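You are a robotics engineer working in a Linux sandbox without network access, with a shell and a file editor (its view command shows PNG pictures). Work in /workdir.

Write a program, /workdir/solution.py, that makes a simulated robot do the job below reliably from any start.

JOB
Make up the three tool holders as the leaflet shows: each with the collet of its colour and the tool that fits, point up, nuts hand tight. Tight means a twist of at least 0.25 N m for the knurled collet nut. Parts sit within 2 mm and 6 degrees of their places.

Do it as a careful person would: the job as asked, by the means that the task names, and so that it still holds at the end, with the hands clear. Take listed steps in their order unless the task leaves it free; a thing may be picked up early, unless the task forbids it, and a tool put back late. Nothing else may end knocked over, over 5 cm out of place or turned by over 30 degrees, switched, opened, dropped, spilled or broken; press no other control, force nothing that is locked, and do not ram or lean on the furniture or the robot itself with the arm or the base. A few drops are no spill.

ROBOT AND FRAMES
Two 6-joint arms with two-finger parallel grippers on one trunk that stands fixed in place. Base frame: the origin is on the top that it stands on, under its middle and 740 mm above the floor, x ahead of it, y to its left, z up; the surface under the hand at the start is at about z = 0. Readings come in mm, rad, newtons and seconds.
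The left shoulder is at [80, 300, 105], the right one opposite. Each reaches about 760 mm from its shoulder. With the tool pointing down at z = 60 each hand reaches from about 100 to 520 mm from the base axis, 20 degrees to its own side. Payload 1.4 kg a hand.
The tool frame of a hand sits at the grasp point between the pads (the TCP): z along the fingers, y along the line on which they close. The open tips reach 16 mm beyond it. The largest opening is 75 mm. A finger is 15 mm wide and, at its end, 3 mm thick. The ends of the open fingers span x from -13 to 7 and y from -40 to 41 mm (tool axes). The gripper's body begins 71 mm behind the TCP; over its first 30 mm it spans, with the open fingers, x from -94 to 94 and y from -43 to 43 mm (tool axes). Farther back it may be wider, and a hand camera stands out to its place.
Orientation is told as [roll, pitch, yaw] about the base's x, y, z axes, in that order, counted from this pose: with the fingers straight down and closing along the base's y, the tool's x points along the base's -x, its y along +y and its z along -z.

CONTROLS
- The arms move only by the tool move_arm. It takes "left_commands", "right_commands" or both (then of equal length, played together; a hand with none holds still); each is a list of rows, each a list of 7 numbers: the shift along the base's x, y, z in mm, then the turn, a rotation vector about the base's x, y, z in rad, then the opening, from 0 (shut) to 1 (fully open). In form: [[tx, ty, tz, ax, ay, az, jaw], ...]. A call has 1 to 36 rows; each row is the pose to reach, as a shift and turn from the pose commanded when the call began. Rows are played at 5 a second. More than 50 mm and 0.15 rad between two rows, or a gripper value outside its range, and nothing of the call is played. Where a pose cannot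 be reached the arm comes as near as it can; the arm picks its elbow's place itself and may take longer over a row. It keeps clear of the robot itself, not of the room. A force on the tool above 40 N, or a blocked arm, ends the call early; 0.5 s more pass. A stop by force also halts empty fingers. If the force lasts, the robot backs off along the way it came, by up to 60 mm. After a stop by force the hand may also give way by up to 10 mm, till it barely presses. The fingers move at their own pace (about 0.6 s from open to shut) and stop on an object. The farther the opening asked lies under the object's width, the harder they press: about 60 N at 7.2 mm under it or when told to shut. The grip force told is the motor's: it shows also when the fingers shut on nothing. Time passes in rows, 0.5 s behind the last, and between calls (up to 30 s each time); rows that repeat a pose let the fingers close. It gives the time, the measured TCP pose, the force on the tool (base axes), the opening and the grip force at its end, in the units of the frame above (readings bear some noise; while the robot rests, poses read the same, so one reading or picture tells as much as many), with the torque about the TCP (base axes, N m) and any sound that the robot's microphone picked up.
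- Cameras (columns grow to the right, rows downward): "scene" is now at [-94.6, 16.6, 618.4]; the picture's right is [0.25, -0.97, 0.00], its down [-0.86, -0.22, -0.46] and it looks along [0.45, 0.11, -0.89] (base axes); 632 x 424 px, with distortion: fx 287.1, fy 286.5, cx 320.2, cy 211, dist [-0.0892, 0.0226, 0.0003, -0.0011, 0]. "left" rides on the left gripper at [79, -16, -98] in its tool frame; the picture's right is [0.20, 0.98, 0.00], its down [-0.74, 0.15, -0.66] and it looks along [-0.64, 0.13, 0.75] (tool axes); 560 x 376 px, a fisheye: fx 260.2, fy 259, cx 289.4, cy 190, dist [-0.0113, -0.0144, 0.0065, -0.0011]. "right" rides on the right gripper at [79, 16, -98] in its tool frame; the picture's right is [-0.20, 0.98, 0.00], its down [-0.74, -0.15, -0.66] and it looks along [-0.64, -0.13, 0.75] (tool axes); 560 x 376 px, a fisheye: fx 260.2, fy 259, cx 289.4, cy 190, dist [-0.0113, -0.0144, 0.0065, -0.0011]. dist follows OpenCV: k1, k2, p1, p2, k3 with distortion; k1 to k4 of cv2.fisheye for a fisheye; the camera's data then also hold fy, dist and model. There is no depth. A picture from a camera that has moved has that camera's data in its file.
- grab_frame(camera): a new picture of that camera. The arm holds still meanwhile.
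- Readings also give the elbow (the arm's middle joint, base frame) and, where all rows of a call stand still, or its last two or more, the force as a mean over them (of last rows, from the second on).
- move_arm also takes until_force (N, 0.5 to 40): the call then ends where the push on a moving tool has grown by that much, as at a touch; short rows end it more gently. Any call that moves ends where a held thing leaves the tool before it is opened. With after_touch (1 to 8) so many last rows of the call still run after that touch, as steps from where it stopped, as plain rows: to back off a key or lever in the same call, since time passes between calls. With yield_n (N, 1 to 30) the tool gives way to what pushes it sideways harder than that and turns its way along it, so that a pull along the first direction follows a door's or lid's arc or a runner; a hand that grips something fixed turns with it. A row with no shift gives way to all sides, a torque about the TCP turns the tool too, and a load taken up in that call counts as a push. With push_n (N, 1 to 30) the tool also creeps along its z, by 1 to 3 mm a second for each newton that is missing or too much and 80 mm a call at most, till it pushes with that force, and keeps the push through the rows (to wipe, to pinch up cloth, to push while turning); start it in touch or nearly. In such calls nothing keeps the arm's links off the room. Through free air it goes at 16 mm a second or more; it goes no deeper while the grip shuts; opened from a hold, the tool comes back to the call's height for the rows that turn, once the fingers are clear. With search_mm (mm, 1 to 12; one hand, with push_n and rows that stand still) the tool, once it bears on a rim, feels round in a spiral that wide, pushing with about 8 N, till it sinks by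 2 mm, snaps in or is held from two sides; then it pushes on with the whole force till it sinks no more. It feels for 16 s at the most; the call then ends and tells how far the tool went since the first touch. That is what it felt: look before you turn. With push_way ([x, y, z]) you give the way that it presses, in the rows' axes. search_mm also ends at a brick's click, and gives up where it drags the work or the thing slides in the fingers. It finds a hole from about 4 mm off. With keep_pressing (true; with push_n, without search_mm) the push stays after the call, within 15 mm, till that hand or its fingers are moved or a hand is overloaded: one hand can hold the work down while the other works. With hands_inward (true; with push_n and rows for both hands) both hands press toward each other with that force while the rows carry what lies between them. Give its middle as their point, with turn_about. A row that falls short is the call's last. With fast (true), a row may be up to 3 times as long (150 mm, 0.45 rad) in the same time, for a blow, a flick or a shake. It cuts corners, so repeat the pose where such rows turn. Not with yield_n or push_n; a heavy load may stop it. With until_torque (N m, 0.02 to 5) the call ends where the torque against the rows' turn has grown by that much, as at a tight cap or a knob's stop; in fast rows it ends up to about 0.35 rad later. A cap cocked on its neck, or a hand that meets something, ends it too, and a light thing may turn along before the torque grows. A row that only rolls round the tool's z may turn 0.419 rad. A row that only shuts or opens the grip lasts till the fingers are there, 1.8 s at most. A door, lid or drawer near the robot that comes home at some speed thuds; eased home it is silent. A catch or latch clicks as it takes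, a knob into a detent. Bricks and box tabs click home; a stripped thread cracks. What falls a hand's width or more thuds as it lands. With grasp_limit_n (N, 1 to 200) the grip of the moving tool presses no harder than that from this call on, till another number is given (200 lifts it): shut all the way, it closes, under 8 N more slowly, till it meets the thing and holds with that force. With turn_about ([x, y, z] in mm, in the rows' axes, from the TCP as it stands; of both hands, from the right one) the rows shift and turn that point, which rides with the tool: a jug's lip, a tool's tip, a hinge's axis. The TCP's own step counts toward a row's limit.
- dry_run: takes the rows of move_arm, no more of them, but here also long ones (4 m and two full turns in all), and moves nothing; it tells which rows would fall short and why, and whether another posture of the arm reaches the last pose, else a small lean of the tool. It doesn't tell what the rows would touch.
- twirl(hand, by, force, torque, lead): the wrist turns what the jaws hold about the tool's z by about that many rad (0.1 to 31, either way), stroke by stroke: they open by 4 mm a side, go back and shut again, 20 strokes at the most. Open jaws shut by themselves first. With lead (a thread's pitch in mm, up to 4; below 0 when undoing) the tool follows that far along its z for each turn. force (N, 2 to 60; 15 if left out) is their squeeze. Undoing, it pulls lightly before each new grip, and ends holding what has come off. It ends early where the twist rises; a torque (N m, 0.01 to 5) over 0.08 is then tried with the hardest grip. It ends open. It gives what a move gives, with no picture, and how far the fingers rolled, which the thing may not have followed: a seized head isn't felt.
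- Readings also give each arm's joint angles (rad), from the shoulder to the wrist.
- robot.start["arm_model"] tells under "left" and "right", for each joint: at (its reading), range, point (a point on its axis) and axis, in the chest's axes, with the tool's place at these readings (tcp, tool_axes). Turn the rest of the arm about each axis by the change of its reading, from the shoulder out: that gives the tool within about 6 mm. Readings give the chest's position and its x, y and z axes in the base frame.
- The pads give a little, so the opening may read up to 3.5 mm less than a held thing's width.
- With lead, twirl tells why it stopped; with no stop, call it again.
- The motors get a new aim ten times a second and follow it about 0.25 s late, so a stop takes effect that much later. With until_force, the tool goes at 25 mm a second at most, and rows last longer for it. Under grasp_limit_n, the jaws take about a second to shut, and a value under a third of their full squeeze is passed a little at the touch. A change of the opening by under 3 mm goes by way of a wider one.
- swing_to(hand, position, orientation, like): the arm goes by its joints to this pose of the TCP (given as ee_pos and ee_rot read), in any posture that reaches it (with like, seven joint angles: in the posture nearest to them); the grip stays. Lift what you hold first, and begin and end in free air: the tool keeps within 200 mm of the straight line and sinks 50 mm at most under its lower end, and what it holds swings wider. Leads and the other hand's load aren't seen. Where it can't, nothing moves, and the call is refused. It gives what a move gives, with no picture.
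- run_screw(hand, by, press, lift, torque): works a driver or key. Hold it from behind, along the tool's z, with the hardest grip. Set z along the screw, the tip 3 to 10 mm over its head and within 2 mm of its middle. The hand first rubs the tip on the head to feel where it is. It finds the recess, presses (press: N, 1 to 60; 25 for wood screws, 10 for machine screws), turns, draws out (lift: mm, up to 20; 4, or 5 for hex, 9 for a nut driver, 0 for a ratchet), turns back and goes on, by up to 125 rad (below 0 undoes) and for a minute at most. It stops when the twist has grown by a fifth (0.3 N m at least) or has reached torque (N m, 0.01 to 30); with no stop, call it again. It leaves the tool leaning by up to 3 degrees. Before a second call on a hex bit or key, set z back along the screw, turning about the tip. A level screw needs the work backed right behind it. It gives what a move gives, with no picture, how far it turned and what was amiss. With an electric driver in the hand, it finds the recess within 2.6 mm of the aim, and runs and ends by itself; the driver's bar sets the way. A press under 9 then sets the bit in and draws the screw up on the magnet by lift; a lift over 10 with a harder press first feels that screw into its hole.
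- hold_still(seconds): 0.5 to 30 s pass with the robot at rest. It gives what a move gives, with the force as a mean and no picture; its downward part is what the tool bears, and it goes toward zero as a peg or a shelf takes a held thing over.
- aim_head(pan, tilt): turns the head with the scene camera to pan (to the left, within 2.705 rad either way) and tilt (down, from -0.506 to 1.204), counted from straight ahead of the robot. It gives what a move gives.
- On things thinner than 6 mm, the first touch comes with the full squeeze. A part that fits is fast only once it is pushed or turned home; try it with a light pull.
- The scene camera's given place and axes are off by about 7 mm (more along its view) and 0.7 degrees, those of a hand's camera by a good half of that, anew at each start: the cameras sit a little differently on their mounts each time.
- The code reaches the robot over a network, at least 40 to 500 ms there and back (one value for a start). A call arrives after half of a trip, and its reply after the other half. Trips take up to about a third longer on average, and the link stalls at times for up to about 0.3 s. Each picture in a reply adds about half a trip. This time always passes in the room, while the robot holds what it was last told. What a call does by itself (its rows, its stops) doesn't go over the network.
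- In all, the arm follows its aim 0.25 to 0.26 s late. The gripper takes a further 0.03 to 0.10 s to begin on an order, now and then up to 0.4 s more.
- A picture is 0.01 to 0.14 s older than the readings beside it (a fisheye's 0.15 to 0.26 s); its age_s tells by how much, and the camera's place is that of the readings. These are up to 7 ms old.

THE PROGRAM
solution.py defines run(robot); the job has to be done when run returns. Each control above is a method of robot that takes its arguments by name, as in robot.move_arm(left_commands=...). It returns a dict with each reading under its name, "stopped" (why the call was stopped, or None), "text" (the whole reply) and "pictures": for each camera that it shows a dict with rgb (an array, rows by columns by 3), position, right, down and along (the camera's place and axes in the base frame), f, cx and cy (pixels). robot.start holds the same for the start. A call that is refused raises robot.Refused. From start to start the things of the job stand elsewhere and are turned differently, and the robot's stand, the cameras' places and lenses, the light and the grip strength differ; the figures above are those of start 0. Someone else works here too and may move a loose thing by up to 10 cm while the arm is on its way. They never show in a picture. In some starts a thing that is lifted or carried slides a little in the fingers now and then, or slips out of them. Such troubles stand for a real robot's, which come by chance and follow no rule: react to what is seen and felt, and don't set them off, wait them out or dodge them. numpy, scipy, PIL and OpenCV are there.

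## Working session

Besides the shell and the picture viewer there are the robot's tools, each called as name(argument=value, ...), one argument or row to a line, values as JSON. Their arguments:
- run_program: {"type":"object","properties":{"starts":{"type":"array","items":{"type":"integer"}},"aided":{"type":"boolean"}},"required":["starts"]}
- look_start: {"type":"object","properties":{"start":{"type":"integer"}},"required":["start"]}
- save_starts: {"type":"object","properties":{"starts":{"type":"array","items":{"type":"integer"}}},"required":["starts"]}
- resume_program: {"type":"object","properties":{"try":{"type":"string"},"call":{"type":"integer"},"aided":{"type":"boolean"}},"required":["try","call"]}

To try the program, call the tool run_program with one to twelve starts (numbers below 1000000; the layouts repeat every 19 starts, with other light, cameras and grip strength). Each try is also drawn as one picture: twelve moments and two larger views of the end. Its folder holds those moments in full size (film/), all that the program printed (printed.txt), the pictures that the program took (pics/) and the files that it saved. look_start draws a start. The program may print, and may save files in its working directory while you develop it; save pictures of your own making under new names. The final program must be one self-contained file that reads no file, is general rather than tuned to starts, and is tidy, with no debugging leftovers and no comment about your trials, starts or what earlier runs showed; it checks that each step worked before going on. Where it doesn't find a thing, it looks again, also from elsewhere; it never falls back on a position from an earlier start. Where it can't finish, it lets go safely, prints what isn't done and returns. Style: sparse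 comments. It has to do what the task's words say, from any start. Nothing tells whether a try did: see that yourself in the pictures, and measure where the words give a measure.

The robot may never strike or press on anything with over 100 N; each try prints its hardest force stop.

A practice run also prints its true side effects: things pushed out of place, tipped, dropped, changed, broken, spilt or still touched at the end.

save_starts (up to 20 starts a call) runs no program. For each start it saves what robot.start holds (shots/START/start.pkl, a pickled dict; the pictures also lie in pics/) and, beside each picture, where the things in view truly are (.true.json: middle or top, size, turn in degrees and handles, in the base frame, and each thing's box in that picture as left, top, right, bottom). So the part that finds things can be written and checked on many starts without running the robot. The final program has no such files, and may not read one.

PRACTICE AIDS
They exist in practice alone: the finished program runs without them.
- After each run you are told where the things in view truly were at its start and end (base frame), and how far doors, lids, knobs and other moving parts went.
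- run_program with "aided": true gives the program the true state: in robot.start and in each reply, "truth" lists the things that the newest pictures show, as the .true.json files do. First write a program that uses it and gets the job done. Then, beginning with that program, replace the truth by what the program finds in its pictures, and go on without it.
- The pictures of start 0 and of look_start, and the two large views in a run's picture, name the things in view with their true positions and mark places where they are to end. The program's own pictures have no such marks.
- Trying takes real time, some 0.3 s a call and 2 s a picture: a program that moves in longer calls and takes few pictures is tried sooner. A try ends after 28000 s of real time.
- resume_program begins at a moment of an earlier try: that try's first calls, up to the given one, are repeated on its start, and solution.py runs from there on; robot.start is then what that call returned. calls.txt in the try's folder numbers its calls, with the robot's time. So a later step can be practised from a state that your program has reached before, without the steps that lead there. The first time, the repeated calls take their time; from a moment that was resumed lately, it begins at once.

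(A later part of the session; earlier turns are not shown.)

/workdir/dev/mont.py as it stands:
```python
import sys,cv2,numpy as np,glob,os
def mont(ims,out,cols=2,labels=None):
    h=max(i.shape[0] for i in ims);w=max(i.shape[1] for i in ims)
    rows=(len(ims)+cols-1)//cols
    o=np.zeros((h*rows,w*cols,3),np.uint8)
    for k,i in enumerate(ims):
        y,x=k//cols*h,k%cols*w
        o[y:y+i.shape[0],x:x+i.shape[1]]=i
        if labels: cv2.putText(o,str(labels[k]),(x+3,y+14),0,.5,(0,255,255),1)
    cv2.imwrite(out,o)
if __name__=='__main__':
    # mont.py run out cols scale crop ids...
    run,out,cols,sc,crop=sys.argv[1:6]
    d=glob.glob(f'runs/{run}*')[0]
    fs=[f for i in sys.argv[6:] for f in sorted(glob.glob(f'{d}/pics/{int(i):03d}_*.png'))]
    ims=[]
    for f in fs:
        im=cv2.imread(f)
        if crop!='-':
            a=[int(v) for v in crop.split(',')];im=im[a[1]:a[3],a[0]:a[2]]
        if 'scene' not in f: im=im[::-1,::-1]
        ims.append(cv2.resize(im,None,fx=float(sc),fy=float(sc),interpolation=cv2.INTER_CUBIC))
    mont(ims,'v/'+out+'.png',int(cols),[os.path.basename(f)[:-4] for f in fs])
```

run_program(
  starts=[1,8],
  aided=true,
)

```text
start 1: the program ran to its end; ended at 248 s after 263 calls; force stops 0; side effects: none; picture: runs/004_start1/film.png
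truly, at the start (base frame, mm): red-ringed collet middle [155.0, -57.0, 17.0], turned -158.0 degrees; thin end mill middle [217.0, -340.0, 37.0], turned -70.0 degrees; yellow-ringed collet middle [391.0, 65.0, 17.0], turned -151.0 degrees; spotting drill middle [180.0, -234.0, 41.0], turned -70.0 degrees; blue-ringed collet middle [395.0, -31.0, 17.0], turned 67.0 degrees; thick end mill middle [199.0, -287.0, 46.0], turned -70.0 degrees; knurled collet nut middle [540.0, 249.0, 11.0], turned -62.0 degrees; knurled collet nut middle [369.0, 256.0, 11.0], turned 27.0 degrees; knurled collet nut middle [382.0, -238.0, 11.0], turned 159.0 degrees; collet block middle [285.0, 190.0, 9.0], turned -90.0 degrees; tool block middle [199.0, -287.0, 13.0], turned -70.0 degrees; leaflet middle [600.0, -141.0, 133.0], turned -72.0 degrees; magnifying glass middle [670.0, 360.0, 9.0], turned -70.0 degrees; calculator middle [670.0, -580.0, 10.0], turned -102.0 degrees
truly, at the end (base frame, mm): red-ringed collet middle [155.0, -57.0, 17.0], turned -158.0 degrees; thin end mill middle [217.0, -340.0, 37.0], turned -70.0 degrees; yellow-ringed collet middle [391.0, 65.0, 17.0], turned -151.0 degrees; spotting drill middle [180.0, -234.0, 41.0], turned -70.0 degrees; blue-ringed collet middle [395.0, -31.0, 17.0], turned 67.0 degrees; thick end mill middle [199.0, -287.0, 46.0], turned -70.0 degrees; knurled collet nut middle [540.0, 249.0, 11.0], turned -62.0 degrees; knurled collet nut middle [369.0, 256.0, 11.0], turned 27.0 degrees; knurled collet nut middle [382.0, -238.0, 11.0], turned 159.0 degrees; collet block middle [285.0, 190.0, 9.0], turned -90.0 degrees; leaflet middle [600.0, -141.0, 133.0], turned -72.0 degrees; tool block middle [199.0, -287.0, 13.0], turned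 -70.0 degrees
 0. ] [290.0, 19.3, 141.0] [0.887, 0.452, 0.0, 1.192, 1.401, 1.574, 0.002] [0.5, -2.2, 0.7]
2 -1 [290.  20. 140.] [ 0.1 -1.1 -0.1] [290.1, 18.9, 139.9] [0.887, 0.452, 0.0, 1.197, 1.398, 1.574, 0.002] [1.2, -2.1, 0.6]
2 -1 [290.  20. 139.] [-0.6 -0.9 -1.1] [289.4, 19.1, 137.9] [0.887, 0.452, 0.0, 1.206, 1.393, 1.574, 0.002] [0.7, -1.6, 1.7]
2 -1 [290.  20. 138.] [ 0.  -0.6 -0.9] [290.0, 19.4, 137.1] [0.887, 0.452, 0.0, 1.21, 1.389, 1.574, 0.002] [1.8, -2.4, 0.3]
2 -1 [290.  20. 137.] [-0.4 -0.1 -2.9] [289.6, 19.9, 134.1] [0.885, 0.45, 0.0, 1.222, 1.381, 1.574, 0.002] [2.5, -2.6, 1.4]
2 -1 [290.  20. 136.] [ 0.  -0.6 -2. ] [290.0, 19.4, 134.0] [0.885, 0.45, 0.0, 1.222, 1.379, 1.574, 0.002] [1.0, -1.5, 0.9]
2 -1 [290.  20. 135.] [ 0.1 -0.1 -2.9] [290.1, 19.9, 132.1] [0.885, 0.449, 0.0, 1.232, 1.37, 1.574, 0.0] [3.3, -3.6, 2.5]
2 -1 [290.  20. 134.] [ 0.3 -0.2 -2.7] [290.3, 19.8, 131.3] [0.885, 0.449, 0.0, 1.237, 1.367, 1.574, 0.0] [2.8, -4.1, 2.0]
2 1 [290.  20. 135.] [ 0.  -0.2 -3.9] [290.0, 19.8, 131.1] [0.885, 0.449, 0.0, 1.237, 1.367, 1.574, 0.0] [0.2, -1.7, 0.3]
2 1 [290.  20. 136.] [-0.3 -0.1 -4.9] [289.7, 19.9, 131.1] [0.885, 0.449, 0.0, 1.236, 1.368, 1.574, 0.0] [-0.7, 0.1, -1.3]
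2 1 [290.  20. 137.] [-0.4  0.2 -5.4] [289.6, 20.2, 131.6] [0.885, 0.449, 0.0, 1.236, 1.37, 1.574, 0.0] [0.4, -0.9, -0.9]
2 1 [290.  20. 138.] [-0.4  0.2 -6.4] [289.6, 20.2, 131.6] [0.885, 0.449, 0.0, 1.234, 1.37, 1.574, 0.0] [-0.7, 0.6, -1.0]
2 1 [290.  20. 139.] [-0.2 -0.2 -3.8] [289.8, 19.8, 135.2] [0.885, 0.449, 0.0, 1.22, 1.382, 1.574, 0.0] [-1.5, 1.5, -2.4]
2 1 [290.  20. 140.] [-0.7  0.3 -4.6] [289.3, 20.3, 135.4] [0.885, 0.449, 0.0, 1.22, 1.384, 1.574, 0.0] [-1.1, 0.4, 0.2]
go left [330 300 200] err [ 2.1  0.3 -4.7] [0.1 0.7 0.2] None [0.5, 0.3, -1.0] 220.1
go right [ 190 -130  200] err [-0.8 -1.  -0.2] [-0.3  0.2  0. ] None [1.9, -0.3, 2.2] 222.8
go right [ 225 -140   70] err [1.9 1.2 3.6] [ 0.2 -0.4 -0.2] None [-0.3, 0.1, 1.6] 224.6
go right [ 250 -150   55] err [0.8 0.1 2. ] [-0.1  0.1 -0.2] None [-0.4, 0.1, 2.0] 226.1
go right [ 225 -140  200] err [ 1.8 -1.7 -3.6] [-0.4  0.  -0.1] None [0.3, -0.6, -3.1] 228.1
go right [ 430 -200  150] err [-1.6  0.2  2.5] [ 0.1 -0.7  0.6] None [-4.7, -1.1, -2.7] 230.3
go right [330 -80 200] err [-2.6  0.4 -0.7] [ 0.4 -0.1  0.1] None [1.7, 0.7, 1.7] 241.2
go left [330 130 250] err [-1.7  1.9 -2.5] [0.5 0.9 0.9] None [1.5, 1.1, -0.5] 244.2
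go right [330 -80 200] err [-2.8 -1.9 -2.4] [ 14.9   0.3 -71.9] None [-1.6, -2.4, -2.6] 245.8

start 8: the program ran to its end; ended at 222 s after 263 calls; force stops 0; side effects: none; picture: runs/004_start8/film.png
truly, at the start (base frame, mm): red-ringed collet middle [394.0, 102.0, 17.0], turned -128.0 degrees; yellow-ringed collet middle [182.0, -132.0, 17.0], turned 129.0 degrees; spotting drill middle [164.0, -319.0, 41.0], turned -78.0 degrees; blue-ringed collet middle [379.0, 204.0, 17.0], turned -121.0 degrees; knurled collet nut middle [386.0, 330.0, 11.0], turned 38.0 degrees; knurled collet nut middle [162.0, 141.0, 11.0], turned 52.0 degrees; knurled collet nut middle [444.0, -359.0, 11.0], turned 10.0 degrees; collet block middle [285.0, 190.0, 9.0], turned -90.0 degrees; tool block middle [175.0, -374.0, 13.0], turned -78.0 degrees; magnifying glass middle [670.0, 360.0, 9.0], turned -70.0 degrees; leaflet middle [633.0, -38.0, 133.0], turned -93.0 degrees; calculator middle [670.0, -580.0, 10.0], turned -102.0 degrees
truly, at the end (base frame, mm): red-ringed collet middle [394.0, 102.0, 17.0], turned -128.0 degrees; thin end mill middle [187.0, -429.0, 37.0], turned -78.0 degrees; yellow-ringed collet middle [182.0, -132.0, 17.0], turned 129.0 degrees; spotting drill middle [164.0, -319.0, 41.0], turned -78.0 degrees; blue-ringed collet middle [379.0, 204.0, 17.0], turned -121.0 degrees; thick end mill middle [175.0, -374.0, 46.0], turned -78.0 degrees; knurled collet nut middle [386.0, 330.0, 11.0], turned 38.0 degrees; knurled collet nut middle [162.0, 141.0, 11.0], turned 52.0 degrees; knurled collet nut middle [444.0, -359.0, 11.0], turned 10.0 degrees; collet block middle [285.0, 190.0, 9.0], turned -90.0 degrees; leaflet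 middle [633.0, -38.0, 133.0], turned -93.0 degrees; tool block middle [175.0, -374.0, 13.0], turned -78.0 degrees
9.2] [0.885, 0.45, 0.0, 1.203, 1.398, 1.569, 0.002] [1.2, -2.9, 0.9]
2 -1 [290.  20. 140.] [-0.6 -0.2 -2.4] [289.4, 19.8, 137.6] [0.883, 0.45, 0.0, 1.208, 1.393, 1.569, 0.002] [2.2, -2.3, 1.4]
2 -1 [290.  20. 139.] [-0.7 -0.3 -1.4] [289.3, 19.7, 137.6] [0.883, 0.45, 0.0, 1.208, 1.393, 1.569, 0.002] [0.6, -0.2, 0.9]
2 -1 [290.  20. 138.] [-0.3 -1.  -2.1] [289.7, 19.0, 135.9] [0.885, 0.45, 0.0, 1.215, 1.384, 1.569, 0.002] [2.0, -1.7, 1.1]
2 -1 [290.  20. 137.] [-0.6 -0.4 -2.6] [289.4, 19.6, 134.4] [0.885, 0.45, 0.0, 1.222, 1.381, 1.569, 0.002] [2.2, -2.5, 1.2]
2 -1 [290.  20. 136.] [-0.1 -0.8 -2.1] [289.9, 19.2, 133.9] [0.885, 0.45, 0.0, 1.225, 1.375, 1.569, 0.002] [1.0, -2.3, 1.5]
2 -1 [290.  20. 135.] [-0.9 -0.1 -2.8] [289.1, 19.9, 132.2] [0.885, 0.449, 0.0, 1.234, 1.37, 1.569, 0.002] [2.3, -2.1, 0.8]
2 -1 [290.  20. 134.] [-0.6 -0.5 -2. ] [289.4, 19.5, 132.0] [0.885, 0.449, 0.0, 1.234, 1.368, 1.569, 0.002] [1.8, -2.9, 0.9]
2 1 [290.  20. 135.] [-0.8 -0.6 -4.4] [289.2, 19.4, 130.6] [0.885, 0.449, 0.0, 1.241, 1.363, 1.569, 0.002] [0.3, -1.8, -0.4]
2 1 [290.  20. 136.] [-0.8 -0.4 -5.2] [289.2, 19.6, 130.8] [0.885, 0.449, 0.0, 1.239, 1.365, 1.569, 0.002] [-0.4, 0.5, -0.1]
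2 1 [290.  20. 137.] [-0.7 -0.1 -5.3] [289.3, 19.9, 131.7] [0.885, 0.449, 0.0, 1.236, 1.368, 1.569, 0.002] [-0.8, 1.6, -0.3]
2 1 [290.  20. 138.] [-0.6 -0.7 -4.9] [289.4, 19.3, 133.1] [0.883, 0.449, 0.0, 1.23, 1.372, 1.569, 0.002] [-1.2, -0.7, -1.3]
2 1 [290.  20. 139.] [-0.3 -0.6 -4.8] [289.7, 19.4, 134.2] [0.883, 0.449, 0.0, 1.225, 1.377, 1.569, 0.002] [-2.0, 1.9, -2.3]
2 1 [290.  20. 140.] [-0.2 -1.  -4. ] [289.8, 19.0, 136.0] [0.883, 0.449, 0.0, 1.216, 1.381, 1.569, 0.002] [-0.2, 1.2, -1.4]
go left [330 300 200] err [-1.2 -1.7 -3.7] [ 0.2  0.7 -0.2] None [-0.9, 0.0, -2.0] 196.7
go right [ 190 -130  200] err [-1.3  0.1  0.8] [-0.   0.1  0.1] None [0.4, -0.9, 1.3] 199.2
go right [ 225 -140   70] err [0.9 0.3 3. ] [ 0.3  0.1 -0.2] None [0.4, 0.9, 1.7] 201.0
go right [ 250 -150   55] err [-0.4  1.6  1.4] [0.  0.1 0.1] None [0.4, 1.9, 0.5] 202.2
go right [ 225 -140  200] err [ 2.3  0.  -3. ] [-0.2  0.1  0.1] None [0.0, -0.7, -1.3] 204.0
go right [ 430 -200  150] err [-1.4  2.5  0. ] [ 0.2 -0.2  0.8] None [0.2, 0.6, 1.1] 206.4
go right [330 -80 200] err [-0.4 -0.4 -0.8] [ 0.4 -0.1  0.3] None [-0.3, -0.3, -0.5] 216.0
go left [330 130 250] err [-0.2  1.2 -2.5] [0.5 0.5 0.6] None [-2.4, 0.7, -1.8] 218.9
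go right [330 -80 200] err [-1.6 -2.3 -1.6] [ 14.5   0.2 -68.5] None [-0.7, -1.6, -1.2] 220.2
```

```bash
cd /workdir; ls runs; ls runs/004*/pics/*.png | xargs -n1 basename | tr '\n' ' '; cut -c1-200 runs/004*/printed.txt | head -96
```

```text
002_start1
003_start1
004_start1
004_start8
000_left.png 000_right.png 000_scene.png 005_right.png 007_right.png 010_right.png 012_right.png 014_right.png 017_right.png 019_right.png 021_right.png 024_right.png 026_right.png 028_right.png 031_right.png 033_right.png 035_right.png 038_right.png 040_right.png 042_right.png 045_right.png 047_right.png 055_right.png 063_right.png 071_right.png 079_right.png 087_right.png 095_right.png 103_right.png 111_right.png 119_right.png 127_right.png 135_right.png 143_right.png 147_left.png 149_left.png 151_left.png 154_left.png 156_left.png 158_left.png 160_left.png 163_left.png 165_left.png 167_left.png 170_left.png 172_left.png 174_left.png 176_left.png 179_left.png 181_left.png 183_left.png 185_left.png 188_left.png 270_right.png 272_right.png 277_right.png 279_right.png 281_right.png 283_right.png 285_right.png 289_left.png 290_right.png 292_left.png 293_right.png 295_left.png 296_scene.png 000_left.png 000_right.png 000_scene.png 004_right.png 007_right.png 009_right.png 012_right.png 014_right.png 016_right.png 019_right.png 021_right.png 024_right.png 026_right.png 028_right.png 031_right.png 033_right.png 035_right.png 038_right.png 040_right.png 042_right.png 045_right.png 047_right.png 055_right.png 063_right.png 070_right.png 078_right.png 086_right.png 094_right.png 102_right.png 110_right.png 118_right.png 125_right.png 133_right.png 141_right.png 145_left.png 147_left.png 150_left.png 152_left.png 154_left.png 156_left.png 159_left.png 161_left.png 163_left.png 166_left.png 168_left.png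 170_left.png 172_left.png 175_left.png 177_left.png 179_left.png 182_left.png 184_left.png 186_left.png 269_right.png 271_right.png 275_right.png 277_right.png 280_right.png 282_right.png 284_right.png 287_left.png 288_right.png 290_left.png 291_right.png 294_left.png 295_scene.png go right [ 330 -300  200] err [0.7 1.5 0.3] [0.3 0.1 0. ] None [1.2, -0.3, 1.4] 1.6
go left [330 300 200] err [ 3.1 -2.   0.4] [-0.2 -0.4 -0.1] None [1.3, -0.2, 0.6] 3.3
go right [ 300.5 -186.5  150. ] err [-1.3 -1.8 -1. ] [-0.3 -0.  -0.3] None [-1.5, -2.1, -2.0] 5.1
go right [ 317.9 -205.6  135. ] err [-0.2  1.9 -1.3] [-0.3  0.4  0.4] None [0.9, 0.1, 0.2] 7.5
go right [ 313.1 -202.7  135. ] err [ 1.3  0.1 -1.3] [-0.3  0.1 -0.4] None [0.4, 0.0, 0.3] 11.0
go right [ 281.1 -192.4  170. ] err [-0.1  0.8 -2.7] [-0.   0.3  0.2] None [1.5, 1.2, 0.1] 13.2
go right [ 293.2 -191.3  150. ] err [1.1 1.  1.3] [-0.2 -0.1 -0.4] None [-0.2, 1.1, 1.6] 15.2
go right [ 298.1 -211.   140. ] err [-2.1 -0.9  0.1] [ 0.3 -0.   0.1] None [-2.6, -0.5, -1.6] 17.2
go right [ 288.1 -107.1  150. ] err [-2.5 -2.1 -1.6] [ 0.3  0.  -0.3] None [-2.2, -1.9, -2.2] 19.1
go right [ 291.2 -100.4  135. ] err [-0.7  1.5 -1.6] [-0.3  0.4  0.4] None [1.8, 2.0, 1.4] 21.3
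go right [318.5 -93.3 135. ] err [-0.1 -1.9  1.1] [ 0.  -0.3 -0.7] None [-1.4, -1.6, -1.3] 24.7
go right [ 291.1 -110.2  170. ] err [ 1.7  3.  -2.1] [-0.   0.4  0.1] None [1.4, 0.9, 0.8] 27.1
go right [ 300.6 -111.5  150. ] err [ 0.8  1.7 -0.6] [-0.3  0.  -0. ] None [0.9, 0.6, 1.2] 29.1
go right [311.1 -96.6 140. ] err [-0.6 -0.9  0.7] [0.2 0.  0.2] None [-1.7, -2.3, -1.4] 31.0
go right [281.6   0.9 150. ] err [-1.6 -2.5  3.2] [ 0.   0.3 -0.5] None [-2.1, -2.6, -1.3] 32.8
go right [282.5   4.2 135. ] err [-1.5  1.3 -2.5] [-0.7  0.2  0.7] None [0.5, -0.6, -0.1] 35.1
go right [303.7  -7.2 135. ] err [ 0.8 -0.3 -4.1] [-0.6  0.6 -0.5] None [3.3, 3.1, 2.2] 38.5
go right [3.004e+02 3.000e-01 1.700e+02] err [ 0.  -0.6 -3.4] [-0.3  0.7  0.3] None [-0.8, -1.3, -1.0] 41.0
go right [285.9   9.6 150. ] err [ 0.2  0.1 -1.9] [-0.6  0.2 -0.1] None [1.6, 1.9, 0.6] 43.0
go right [311.5  -9.3 140. ] err [-1.6 -1.4  1.4] [ 0.2 -0.2  0.4] None [-1.6, -0.7, -1.4] 45.0
go right [ 290 -100  140] err [ 0.9  0.7 -0.5] [-0.2  0.1  0.1] None [2.2, 3.6, 1.9] 46.8
0 1 [ 291. -100.  140.] [-0.2  0.7 -0.6] [290.8, -99.3, 139.4] [0.717, 0.211, 0.0, 1.522, 1.314, 1.573, 0.0] [1.5, 2.4, 0.5]
0 1 [ 292. -100.  140.] [-0.7  0.3 -0.7] [291.3, -99.7, 139.3] [0.714, 0.213, 0.0, 1.522, 1.312, 1.573, 0.0] [0.9, 1.7, -0.5]
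0 1 [ 293. -100.  140.] [-1.2 -0.1 -0.8] [291.8, -100.1, 139.2] [0.712, 0.213, 0.0, 1.522, 1.312, 1.573, -0.002] [-0.1, 0.3, -0.8]
0 1 [ 294. -100.  140.] [-1.8 -0.5 -0.8] [292.2, -100.5, 139.2] [0.712, 0.213, 0.0, 1.52, 1.312, 1.573, -0.002] [-0.4, 0.3, -0.4]
0 1 [ 295. -100.  140.] [-2.8 -0.4 -0.8] [292.2, -100.4, 139.2] [0.712, 0.213, 0.0, 1.52, 1.312, 1.573, -0.002] [-1.7, -0.1, -1.2]
0 1 [ 296. -100.  140.] [-3.3 -0.5 -0.6] [292.7, -100.5, 139.4] [0.71, 0.213, 0.0, 1.52, 1.312, 1.573, -0.003] [-1.7, 0.0, 0.2]
0 -1 [ 295. -100.  140.] [-1.8 -0.2 -0.1] [293.2, -100.2, 139.9] [0.71, 0.213, 0.0, 1.517, 1.312, 1.573, -0.002] [-1.6, -0.1, -0.7]
0 -1 [ 294. -100.  140.] [-0.8 -0.2 -0.1] [293.2, -100.2, 139.9] [0.71, 0.213, 0.0, 1.517, 1.312, 1.573, -0.002] [-2.4, -0.2, -2.0]
0 -1 [ 293. -100.  140.] [-0.4  0.6  0.1] [292.6, -99.4, 140.1] [0.714, 0.213, 0.0, 1.517, 1.312, 1.573, -0.002] [0.7, 0.5, 0.2]
0 -1 [ 292. -100.  140.] [0.6 0.5 0. ] [292.6, -99.5, 140.0] [0.714, 0.213, 0.0, 1.518, 1.312, 1.573, -0.002] [1.2, 1.7, -0.1]
0 -1 [ 291. -100.  140.] [ 1.2  0.1 -0.4] [292.2, -99.9, 139.6] [0.712, 0.213, 0.0, 1.52, 1.312, 1.573, -0.002] [1.3, 1.8, 1.5]
0 -1 [ 290. -100.  140.] [ 1.3 -0.6 -1.8] [291.3, -100.6, 138.2] [0.712, 0.211, 0.0, 1.527, 1.311, 1.573, -0.002] [1.6, 1.6, 0.5]
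0 -1 [ 289. -100.  140.] [ 1.3 -0.6 -2.5] [290.3, -100.6, 137.5] [0.714, 0.209, 0.0, 1.531, 1.309, 1.573, -0.002] [2.1, 0.9, 0.1]
0 -1 [ 288. -100.  140.] [ 1.7 -0.9 -1.8] [289.7, -100.9, 138.2] [0.716, 0.206, 0.0, 1.532, 1.309, 1.573, 0.0] [1.6, 0.6, 1.7]
0 -1 [ 287. -100.  140.] [ 2.3 -0.5 -1.8] [289.3, -100.5, 138.2] [0.717, 0.206, 0.0, 1.532, 1.309, 1.573, 0.003] [1.5, 1.4, 1.3]
0 -1 [ 286. -100.  140.] [ 2.6 -0.1 -1.8] [288.6, -100.1, 138.2] [0.719, 0.204, 0.0, 1.536, 1.309, 1.573, 0.007] [3.0, 3.1, 1.5]
0 -1 [ 285. -100.  140.] [ 2.4  0.1 -2.3] [287.4, -99.9, 137.7] [0.721, 0.202, 0.0, 1.539, 1.307, 1.573, 0.009] [2.9, 2.0, 1.7]
0 -1 [ 284. -100.  140.] [ 2.6  0.7 -1.6] [286.6, -99.3, 138.4] [0.724, 0.199, 0.0, 1.541, 1.307, 1.573, 0.012] [2.4, 1.9, 0.2]
0 1 [ 285. -100.  140.] [ 1.6  0.8 -1.7] [286.6, -99.2, 138.3] [0.724, 0.201, 0.0, 1.541, 1.307, 1.573, 0.012] [-0.1, 0.5, -0.1]
0 1 [ 286. -100.  140.] [ 1.1  0.2 -1.7] [287.1, -99.8, 138.3] [0.723, 0.201, 0.0, 1.541, 1.307, 1.573, 0.012] [1.0, 0.5, 1.0]
0 1 [ 287. -100.  140.] [ 0.   0.4 -1.7] [287.0, -99.6, 138.3] [0.723, 0.201, 0.0, 1.539, 1.307, 1.573, 0.012] [-0.6, -0.4, -0.2]
0 1 [ 288. -100.  140.] [-0.7 -0.1 -1.8] [287.3, -100.1, 138.2] [0.721, 0.201, 0.0, 1.539, 1.307, 1.573, 0.01] [-1.9, -0.1, -0.2]
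0 1 [ 289. -100.  140.] [-1.5 -0.3 -1.8] [287.5, -100.3, 138.2] [0.719, 0.201, 0.0, 1.539, 1.307, 1.573, 0.009] [-0.6, -0.2, -0.4]
0 1 [ 290. -100.  140.] [-1.7 -0.6 -1.6] [288.3, -100.6, 138.4] [0.717, 0.201, 0.0, 1.539, 1.307, 1.573, 0.007] [-1.6, -0.6, -0.7]
1 1 [290. -99. 140.] [-1.8 -0.7 -1.4] [288.2, -99.7, 138.6] [0.721, 0.201, 0.0, 1.538, 1.307, 1.573, 0.007] [0.0, -0.1, -0.4]
1 1 [290. -98. 140.] [-1.7 -1.5 -1.3] [288.3, -99.5, 138.7] [0.721, 0.201, 0.0, 1.536, 1.307, 1.573, 0.007] [-0.5, -0.8, -1.4]
1 1 [290. -97. 140.] [-0.4 -1.   0.3] [289.6, -98.0, 140.3] [0.721, 0.202, 0.0, 1.527, 1.307, 1.573, 0.007] [-1.9, -0.2, -1.0]
1 1 [290. -96. 140.] [ 0.1 -1.2  0.6] [290.1, -97.2, 140.6] [0.723, 0.206, 0.0, 1.522, 1.309, 1.573, 0.009] [-1.8, -2.3, -2.6]
1 1 [290. -95. 140.] [ 0.2 -1.1  0.8] [290.2, -96.1, 140.8] [0.724, 0.209, 0.0, 1.517, 1.311, 1.573, 0.01] [-0.9, -2.3, -0.8]
1 1 [290. -94. 140.] [ 1.2 -1.1  1.3] [291.2, -95.1, 141.3] [0.724, 0.215, 0.0, 1.51, 1.312, 1.573, 0.012] [-1.1, -1.2, -1.3]
1 -1 [290. -95. 140.] [ 1.5 -0.4  1.3] [291.5, -95.4, 141.3] [0.724, 0.215, 0.0, 1.51, 1.312, 1.573, 0.012] [-0.3, -0.7, -0.4]
1 -1 [290. -96. 140.] [1.6 0.2 1. ] [291.6, -95.8, 141.0] [0.721, 0.215, 0.0, 1.511, 1.312, 1.573, 0.01] [0.9, 0.2, -0.5]
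1 -1 [290. -97. 140.] [1.2 1.3 1.1] [291.2, -95.7, 141.1] [0.723, 0.215, 0.0, 1.51, 1.312, 1.573, 0.01] [0.2, 0.0, 1.0]
1 -1 [290. -98. 140.] [1.2 1.5 0.1] [291.2, -96.5, 140.1] [0.721, 0.213, 0.0, 1.515, 1.312, 1.573, 0.01] [1.8, 1.1, 1.4]
1 -1 [290. -99. 140.] [ 0.4  1.5 -0.8] [290.4, -97.5, 139.2] [0.721, 0.213, 0.0, 1.518, 1.312, 1.573, 0.01] [1.6, 1.1, 1.3]
1 -1 [ 290. -100.  140.] [ 0.6  2.  -1.1] [290.6, -98.0, 138.9] [0.719, 0.213, 0.0, 1.52, 1.312, 1.573, 0.009] [0.7, 1.9, 0.0]
1 -1 [ 290. -101.  140.] [-0.5  2.2 -1.6] [289.5, -98.8, 138.4] [0.721, 0.211, 0.0, 1.527, 1.312, 1.573, 0.009] [1.5, 1.4, 1.6]
1 -1 [ 290. -102.  140.] [-0.5  2.4 -1. ] [289.5, -99.6, 139.0] [0.717, 0.208, 0.0, 1.529, 1.312, 1.573, 0.007] [2.5, 2.1, 1.2]
1 -1 [ 290. -103.  140.] [-0.5  1.8 -1.3] [289.5, -101.2, 138.7] [0.714, 0.206, 0.0, 1.532, 1.311, 1.573, 0.002] [1.6, 2.6, -0.2]
1 -1 [ 290. -104.  140.] [-0.1  2.3 -1.5] [289.9, -101.7, 138.5] [0.712, 0.206, 0.0, 1.532, 1.311, 1.573, 0.0] [1.5, 1.6, -0.1]
1 -1 [ 290. -105.  140.] [ 0.4  1.7 -1.7] [290.4, -103.3, 138.3] [0.707, 0.202, 0.0, 1.539, 1.309, 1.573, -0.003] [1.2, 1.6, 1.2]
1 -1 [ 290. -106.  140.] [-0.5  1.7 -2.4] [289.5, -104.3, 137.6] [0.707, 0.197, 0.0, 1.546, 1.307, 1.573, -0.003] [1.3, 1.8, 1.0]
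1 1 [ 290. -105.  140.] [-0.6  0.7 -2.4] [289.4, -104.3, 137.6] [0.707, 0.197, 0.0, 1.546, 1.307, 1.573, -0.003] [1.7, 2.2, 0.5]
1 1 [ 290. -104.  140.] [-0.7 -0.1 -2.4] [289.3, -104.1, 137.6] [0.709, 0.197, 0.0, 1.546, 1.307, 1.573, -0.003] [0.7, 2.0, 0.5]
1 1 [ 290. -103.  140.] [-1.  -1.  -2.3] [289.0, -104.0, 137.7] [0.71, 0.197, 0.0, 1.546, 1.307, 1.573, -0.003] [0.3, 0.2, 0.4]
1 1 [ 290. -102.  140.] [-1.1 -1.8 -2.3] [288.9, -103.8, 137.7] [0.71, 0.199, 0.0, 1.545, 1.307, 1.573, -0.003] [-0.2, -0.6, -1.0]
1 1 [ 290. -101.  140.] [-1.1 -2.7 -2.3] [288.9, -103.7, 137.7] [0.71, 0.197, 0.0, 1.545, 1.307, 1.573, -0.003] [-1.1, -1.1, -1.0]
1 1 [ 290. -100.  140.] [-0.7 -2.7 -1.7] [289.3, -102.7, 138.3] [0.712, 0.199, 0.0, 1.543, 1.307, 1.573, -0.002] [-1.5, -1.0, -0.6]
2 1 [ 290. -100.  141.] [-0.6 -1.9 -1.8] [289.4, -101.9, 139.2] [0.714, 0.199, 0.0, 1.539, 1.307, 1.573, 0.0] [-1.0, -1.8, -0.7]
2 1 [ 290. -100.  142.] [-0.3 -1.8 -1.9] [289.7, -101.8, 140.1] [0.714, 0.199, 0.0, 1.534, 1.309, 1.573, 0.0] [-1.8, -1.8, -1.6]
2 1 [ 290. -100.  143.] [-0.1 -1.6 -1.2] [289.9, -101.6, 141.8] [0.714, 0.199, 0.0, 1.527, 1.314, 1.573, 0.0] [-2.4, -0.9, -2.0]
2 1 [ 290. -100.  144.] [ 0.  -1.3 -0.4] [290.0, -101.3, 143.6] [0.714, 0.199, 0.0, 1.52, 1.319, 1.573, 0.0] [-2.3, -1.2, -0.9]
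2 1 [ 290. -100.  145.] [ 0.  -1.5 -0.1] [290.0, -101.5, 144.9] [0.712, 0.199, 0.0, 1.515, 1.326, 1.573, 0.0] [-1.8, -2.2, -1.5]
2 1 [ 290. -100.  146.] [ 0.  -1.5 -1.1] [290.0, -101.5, 144.9] [0.712, 0.199, 0.0, 1.515, 1.326, 1.573, 0.0] [0.1, -1.3, -0.9]
2 -1 [ 290. -100.  145.] [ 0.1 -1.4 -0.1] [290.1, -101.4, 144.9] [0.712, 0.199, 0.0, 1.515, 1.325, 1.573, 0.0] [-0.1, 0.5, 0.1]
2 -1 [ 290. -100.  144.] [ 0.1 -1.4  0.9] [290.1, -101.4, 144.9] [0.712, 0.199, 0.0, 1.515, 1.326, 1.573, 0.0] [0.5, -0.8, 0.7]
2 -1 [ 290. -100.  143.] [ 0.3 -1.   1.8] [290.3, -101.0, 144.8] [0.714, 0.199, 0.0, 1.515, 1.325, 1.573, 0.0] [-0.4, 0.4, -0.1]
2 -1 [ 290. -100.  142.] [ 0.8 -0.8  2.5] [290.8, -100.8, 144.5] [0.714, 0.199, 0.0, 1.515, 1.319, 1.573, 0.0] [0.8, -0.4, 1.3]
2 -1 [ 290. -100.  141.] [ 0.9 -0.5  2.7] [290.9, -100.5, 143.7] [0.714, 0.199, 0.0, 1.518, 1.316, 1.573, 0.0] [-0.4, -0.2, 1.0]
2 -1 [ 290. -100.  140.] [ 0.4 -0.8  2.2] [290.4, -100.8, 142.2] [0.714, 0.199, 0.0, 1.525, 1.312, 1.573, 0.0] [1.3, 0.1, 0.8]
2 -1 [ 290. -100.  139.] [ 0.3 -0.8  3.1] [290.3, -100.8, 142.1] [0.714, 0.199, 0.0, 1.525, 1.312, 1.573, 0.0] [0.6, 0.4, 0.7]
2 -1 [ 290. -100.  138.] [ 0.6 -1.1  3.5] [290.6, -101.1, 141.5] [0.712, 0.199, 0.0, 1.529, 1.311, 1.573, 0.0] [0.7, -0.2, 0.7]
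2 -1 [ 290. -100.  137.] [ 1.6 -1.   3.6] [291.6, -101.0, 140.6] [0.71, 0.199, 0.0, 1.532, 1.306, 1.573, 0.0] [1.0, 0.2, 1.6]
2 -1 [ 290. -100.  136.] [ 0.7 -0.8  2.6] [290.7, -100.8, 138.6] [0.714, 0.199, 0.0, 1.539, 1.3, 1.573, 0.0] [1.1, -0.2, 0.0]
2 -1 [ 290. -100.  135.] [ 1.3 -0.3  2.9] [291.3, -100.3, 137.9] [0.714, 0.199, 0.0, 1.541, 1.295, 1.573, 0.0] [0.7, 1.3, 1.0]
2 -1 [ 290. -100.  134.] [ 0.7 -0.2  3.3] [290.7, -100.2, 137.3] [0.714, 0.199, 0.0, 1.545, 1.293, 1.573, 0.0] [0.9, -0.5, 0.6]
2 1 [ 290. -100.  135.] [ 0.8 -0.3  2.2] [290.8, -100.3, 137.2] [0.714, 0.199, 0.0, 1.545, 1.293, 1.573, 0.0] [0.0, 0.1, 1.0]
2 1 [ 290. -100.  136.] [ 0.8 -0.3  1.3] [290.8, -100.3, 137.3] [0.714, 0.199, 0.0, 1.545, 1.293, 1.573, 0.0] [-0.2, 0.7, -0.3]
2 1 [ 290. -100.  137.] [ 0.8 -0.3  0.2] [290.8, -100.3, 137.2] [0.714, 0.199, 0.0, 1.545, 1.293, 1.573, 0.0] [0.1, -0.1, 0.2]
2 1 [ 290. -100.  138.] [ 0.6 -0.5 -0.7] [290.6, -100.5, 137.3] [0.714, 0.199, 0.0, 1.545, 1.293, 1.573, 0.0] [-0.5, -0.3, 0.4]
2 1 [ 290. -100.  139.] [ 0.  -0.8 -1.5] [290.0, -100.8, 137.5] [0.714, 0.199, 0.0, 1.545, 1.297, 1.573, 0.0] [-0.8, -1.9, -1.2]
2 1 [ 290. -100.  140.] [ 0.1 -1.2 -0.7] [290.1, -101.2, 139.3] [0.714, 0.199, 0.0, 1.536, 1.306, 1.573, 0.0] [-0.9, -0.5, -2.0]
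go right [ 330 -300  200] err [-1.9 -2.  -6.7] [-0.4  0.7 -0.1] None [-0.2, 0.6, -2.2] 112.2
go left [287.7 -12.6 150. ] err [2.2 1.7 3. ] [-0.3 -0.2  0.3] None [-1.1, 2.8, -2.0] 115.2
go left [314.5  11.3 135. ] err [-1.9 -1.8 -2.9] [ 0.3  0.6 -0. ] None [1.2, -2.8, 0.6] 117.4
```

```bash
cd /workdir; python3 dev/mont.py 004_start1 a 2 1.5 - 277 285 270 289; python3 - <<'E'
import pickle
L=pickle.load(open('/workdir/runs/004_start1/log.pkl','rb'))
for n,k,o in L[-6:-3]:
    print(n,[l for l in o['text'].split('\n') if not l.startswith(('left_','right_','chest','head'))], [k for k in o if not k.startswith(('left_','right_'))])
E
```

```text
move_arm ['t: 245.8', 'right hand out of reach, approached as far as the arm can: row 3 (row 3: joint 4 at its end (1 is at the shoulder); short by 3.0 mm and 0.122 rad)', "right joints allow a turn about the tool's z of: [1.571, -2.618]"] ['stopped', 'text', 't', 'right hand out of reach, approached as far as the arm can', "right joints allow a turn about the tool's z of", 'chest position', 'chest axes', 'head pan, tilt', 'truth', 'pictures']
grab_frame ['taken'] ['stopped', 'text', 'taken', 'truth', 'pictures']
grab_frame ['taken'] ['stopped', 'text', 'taken', 'truth', 'pictures']
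```

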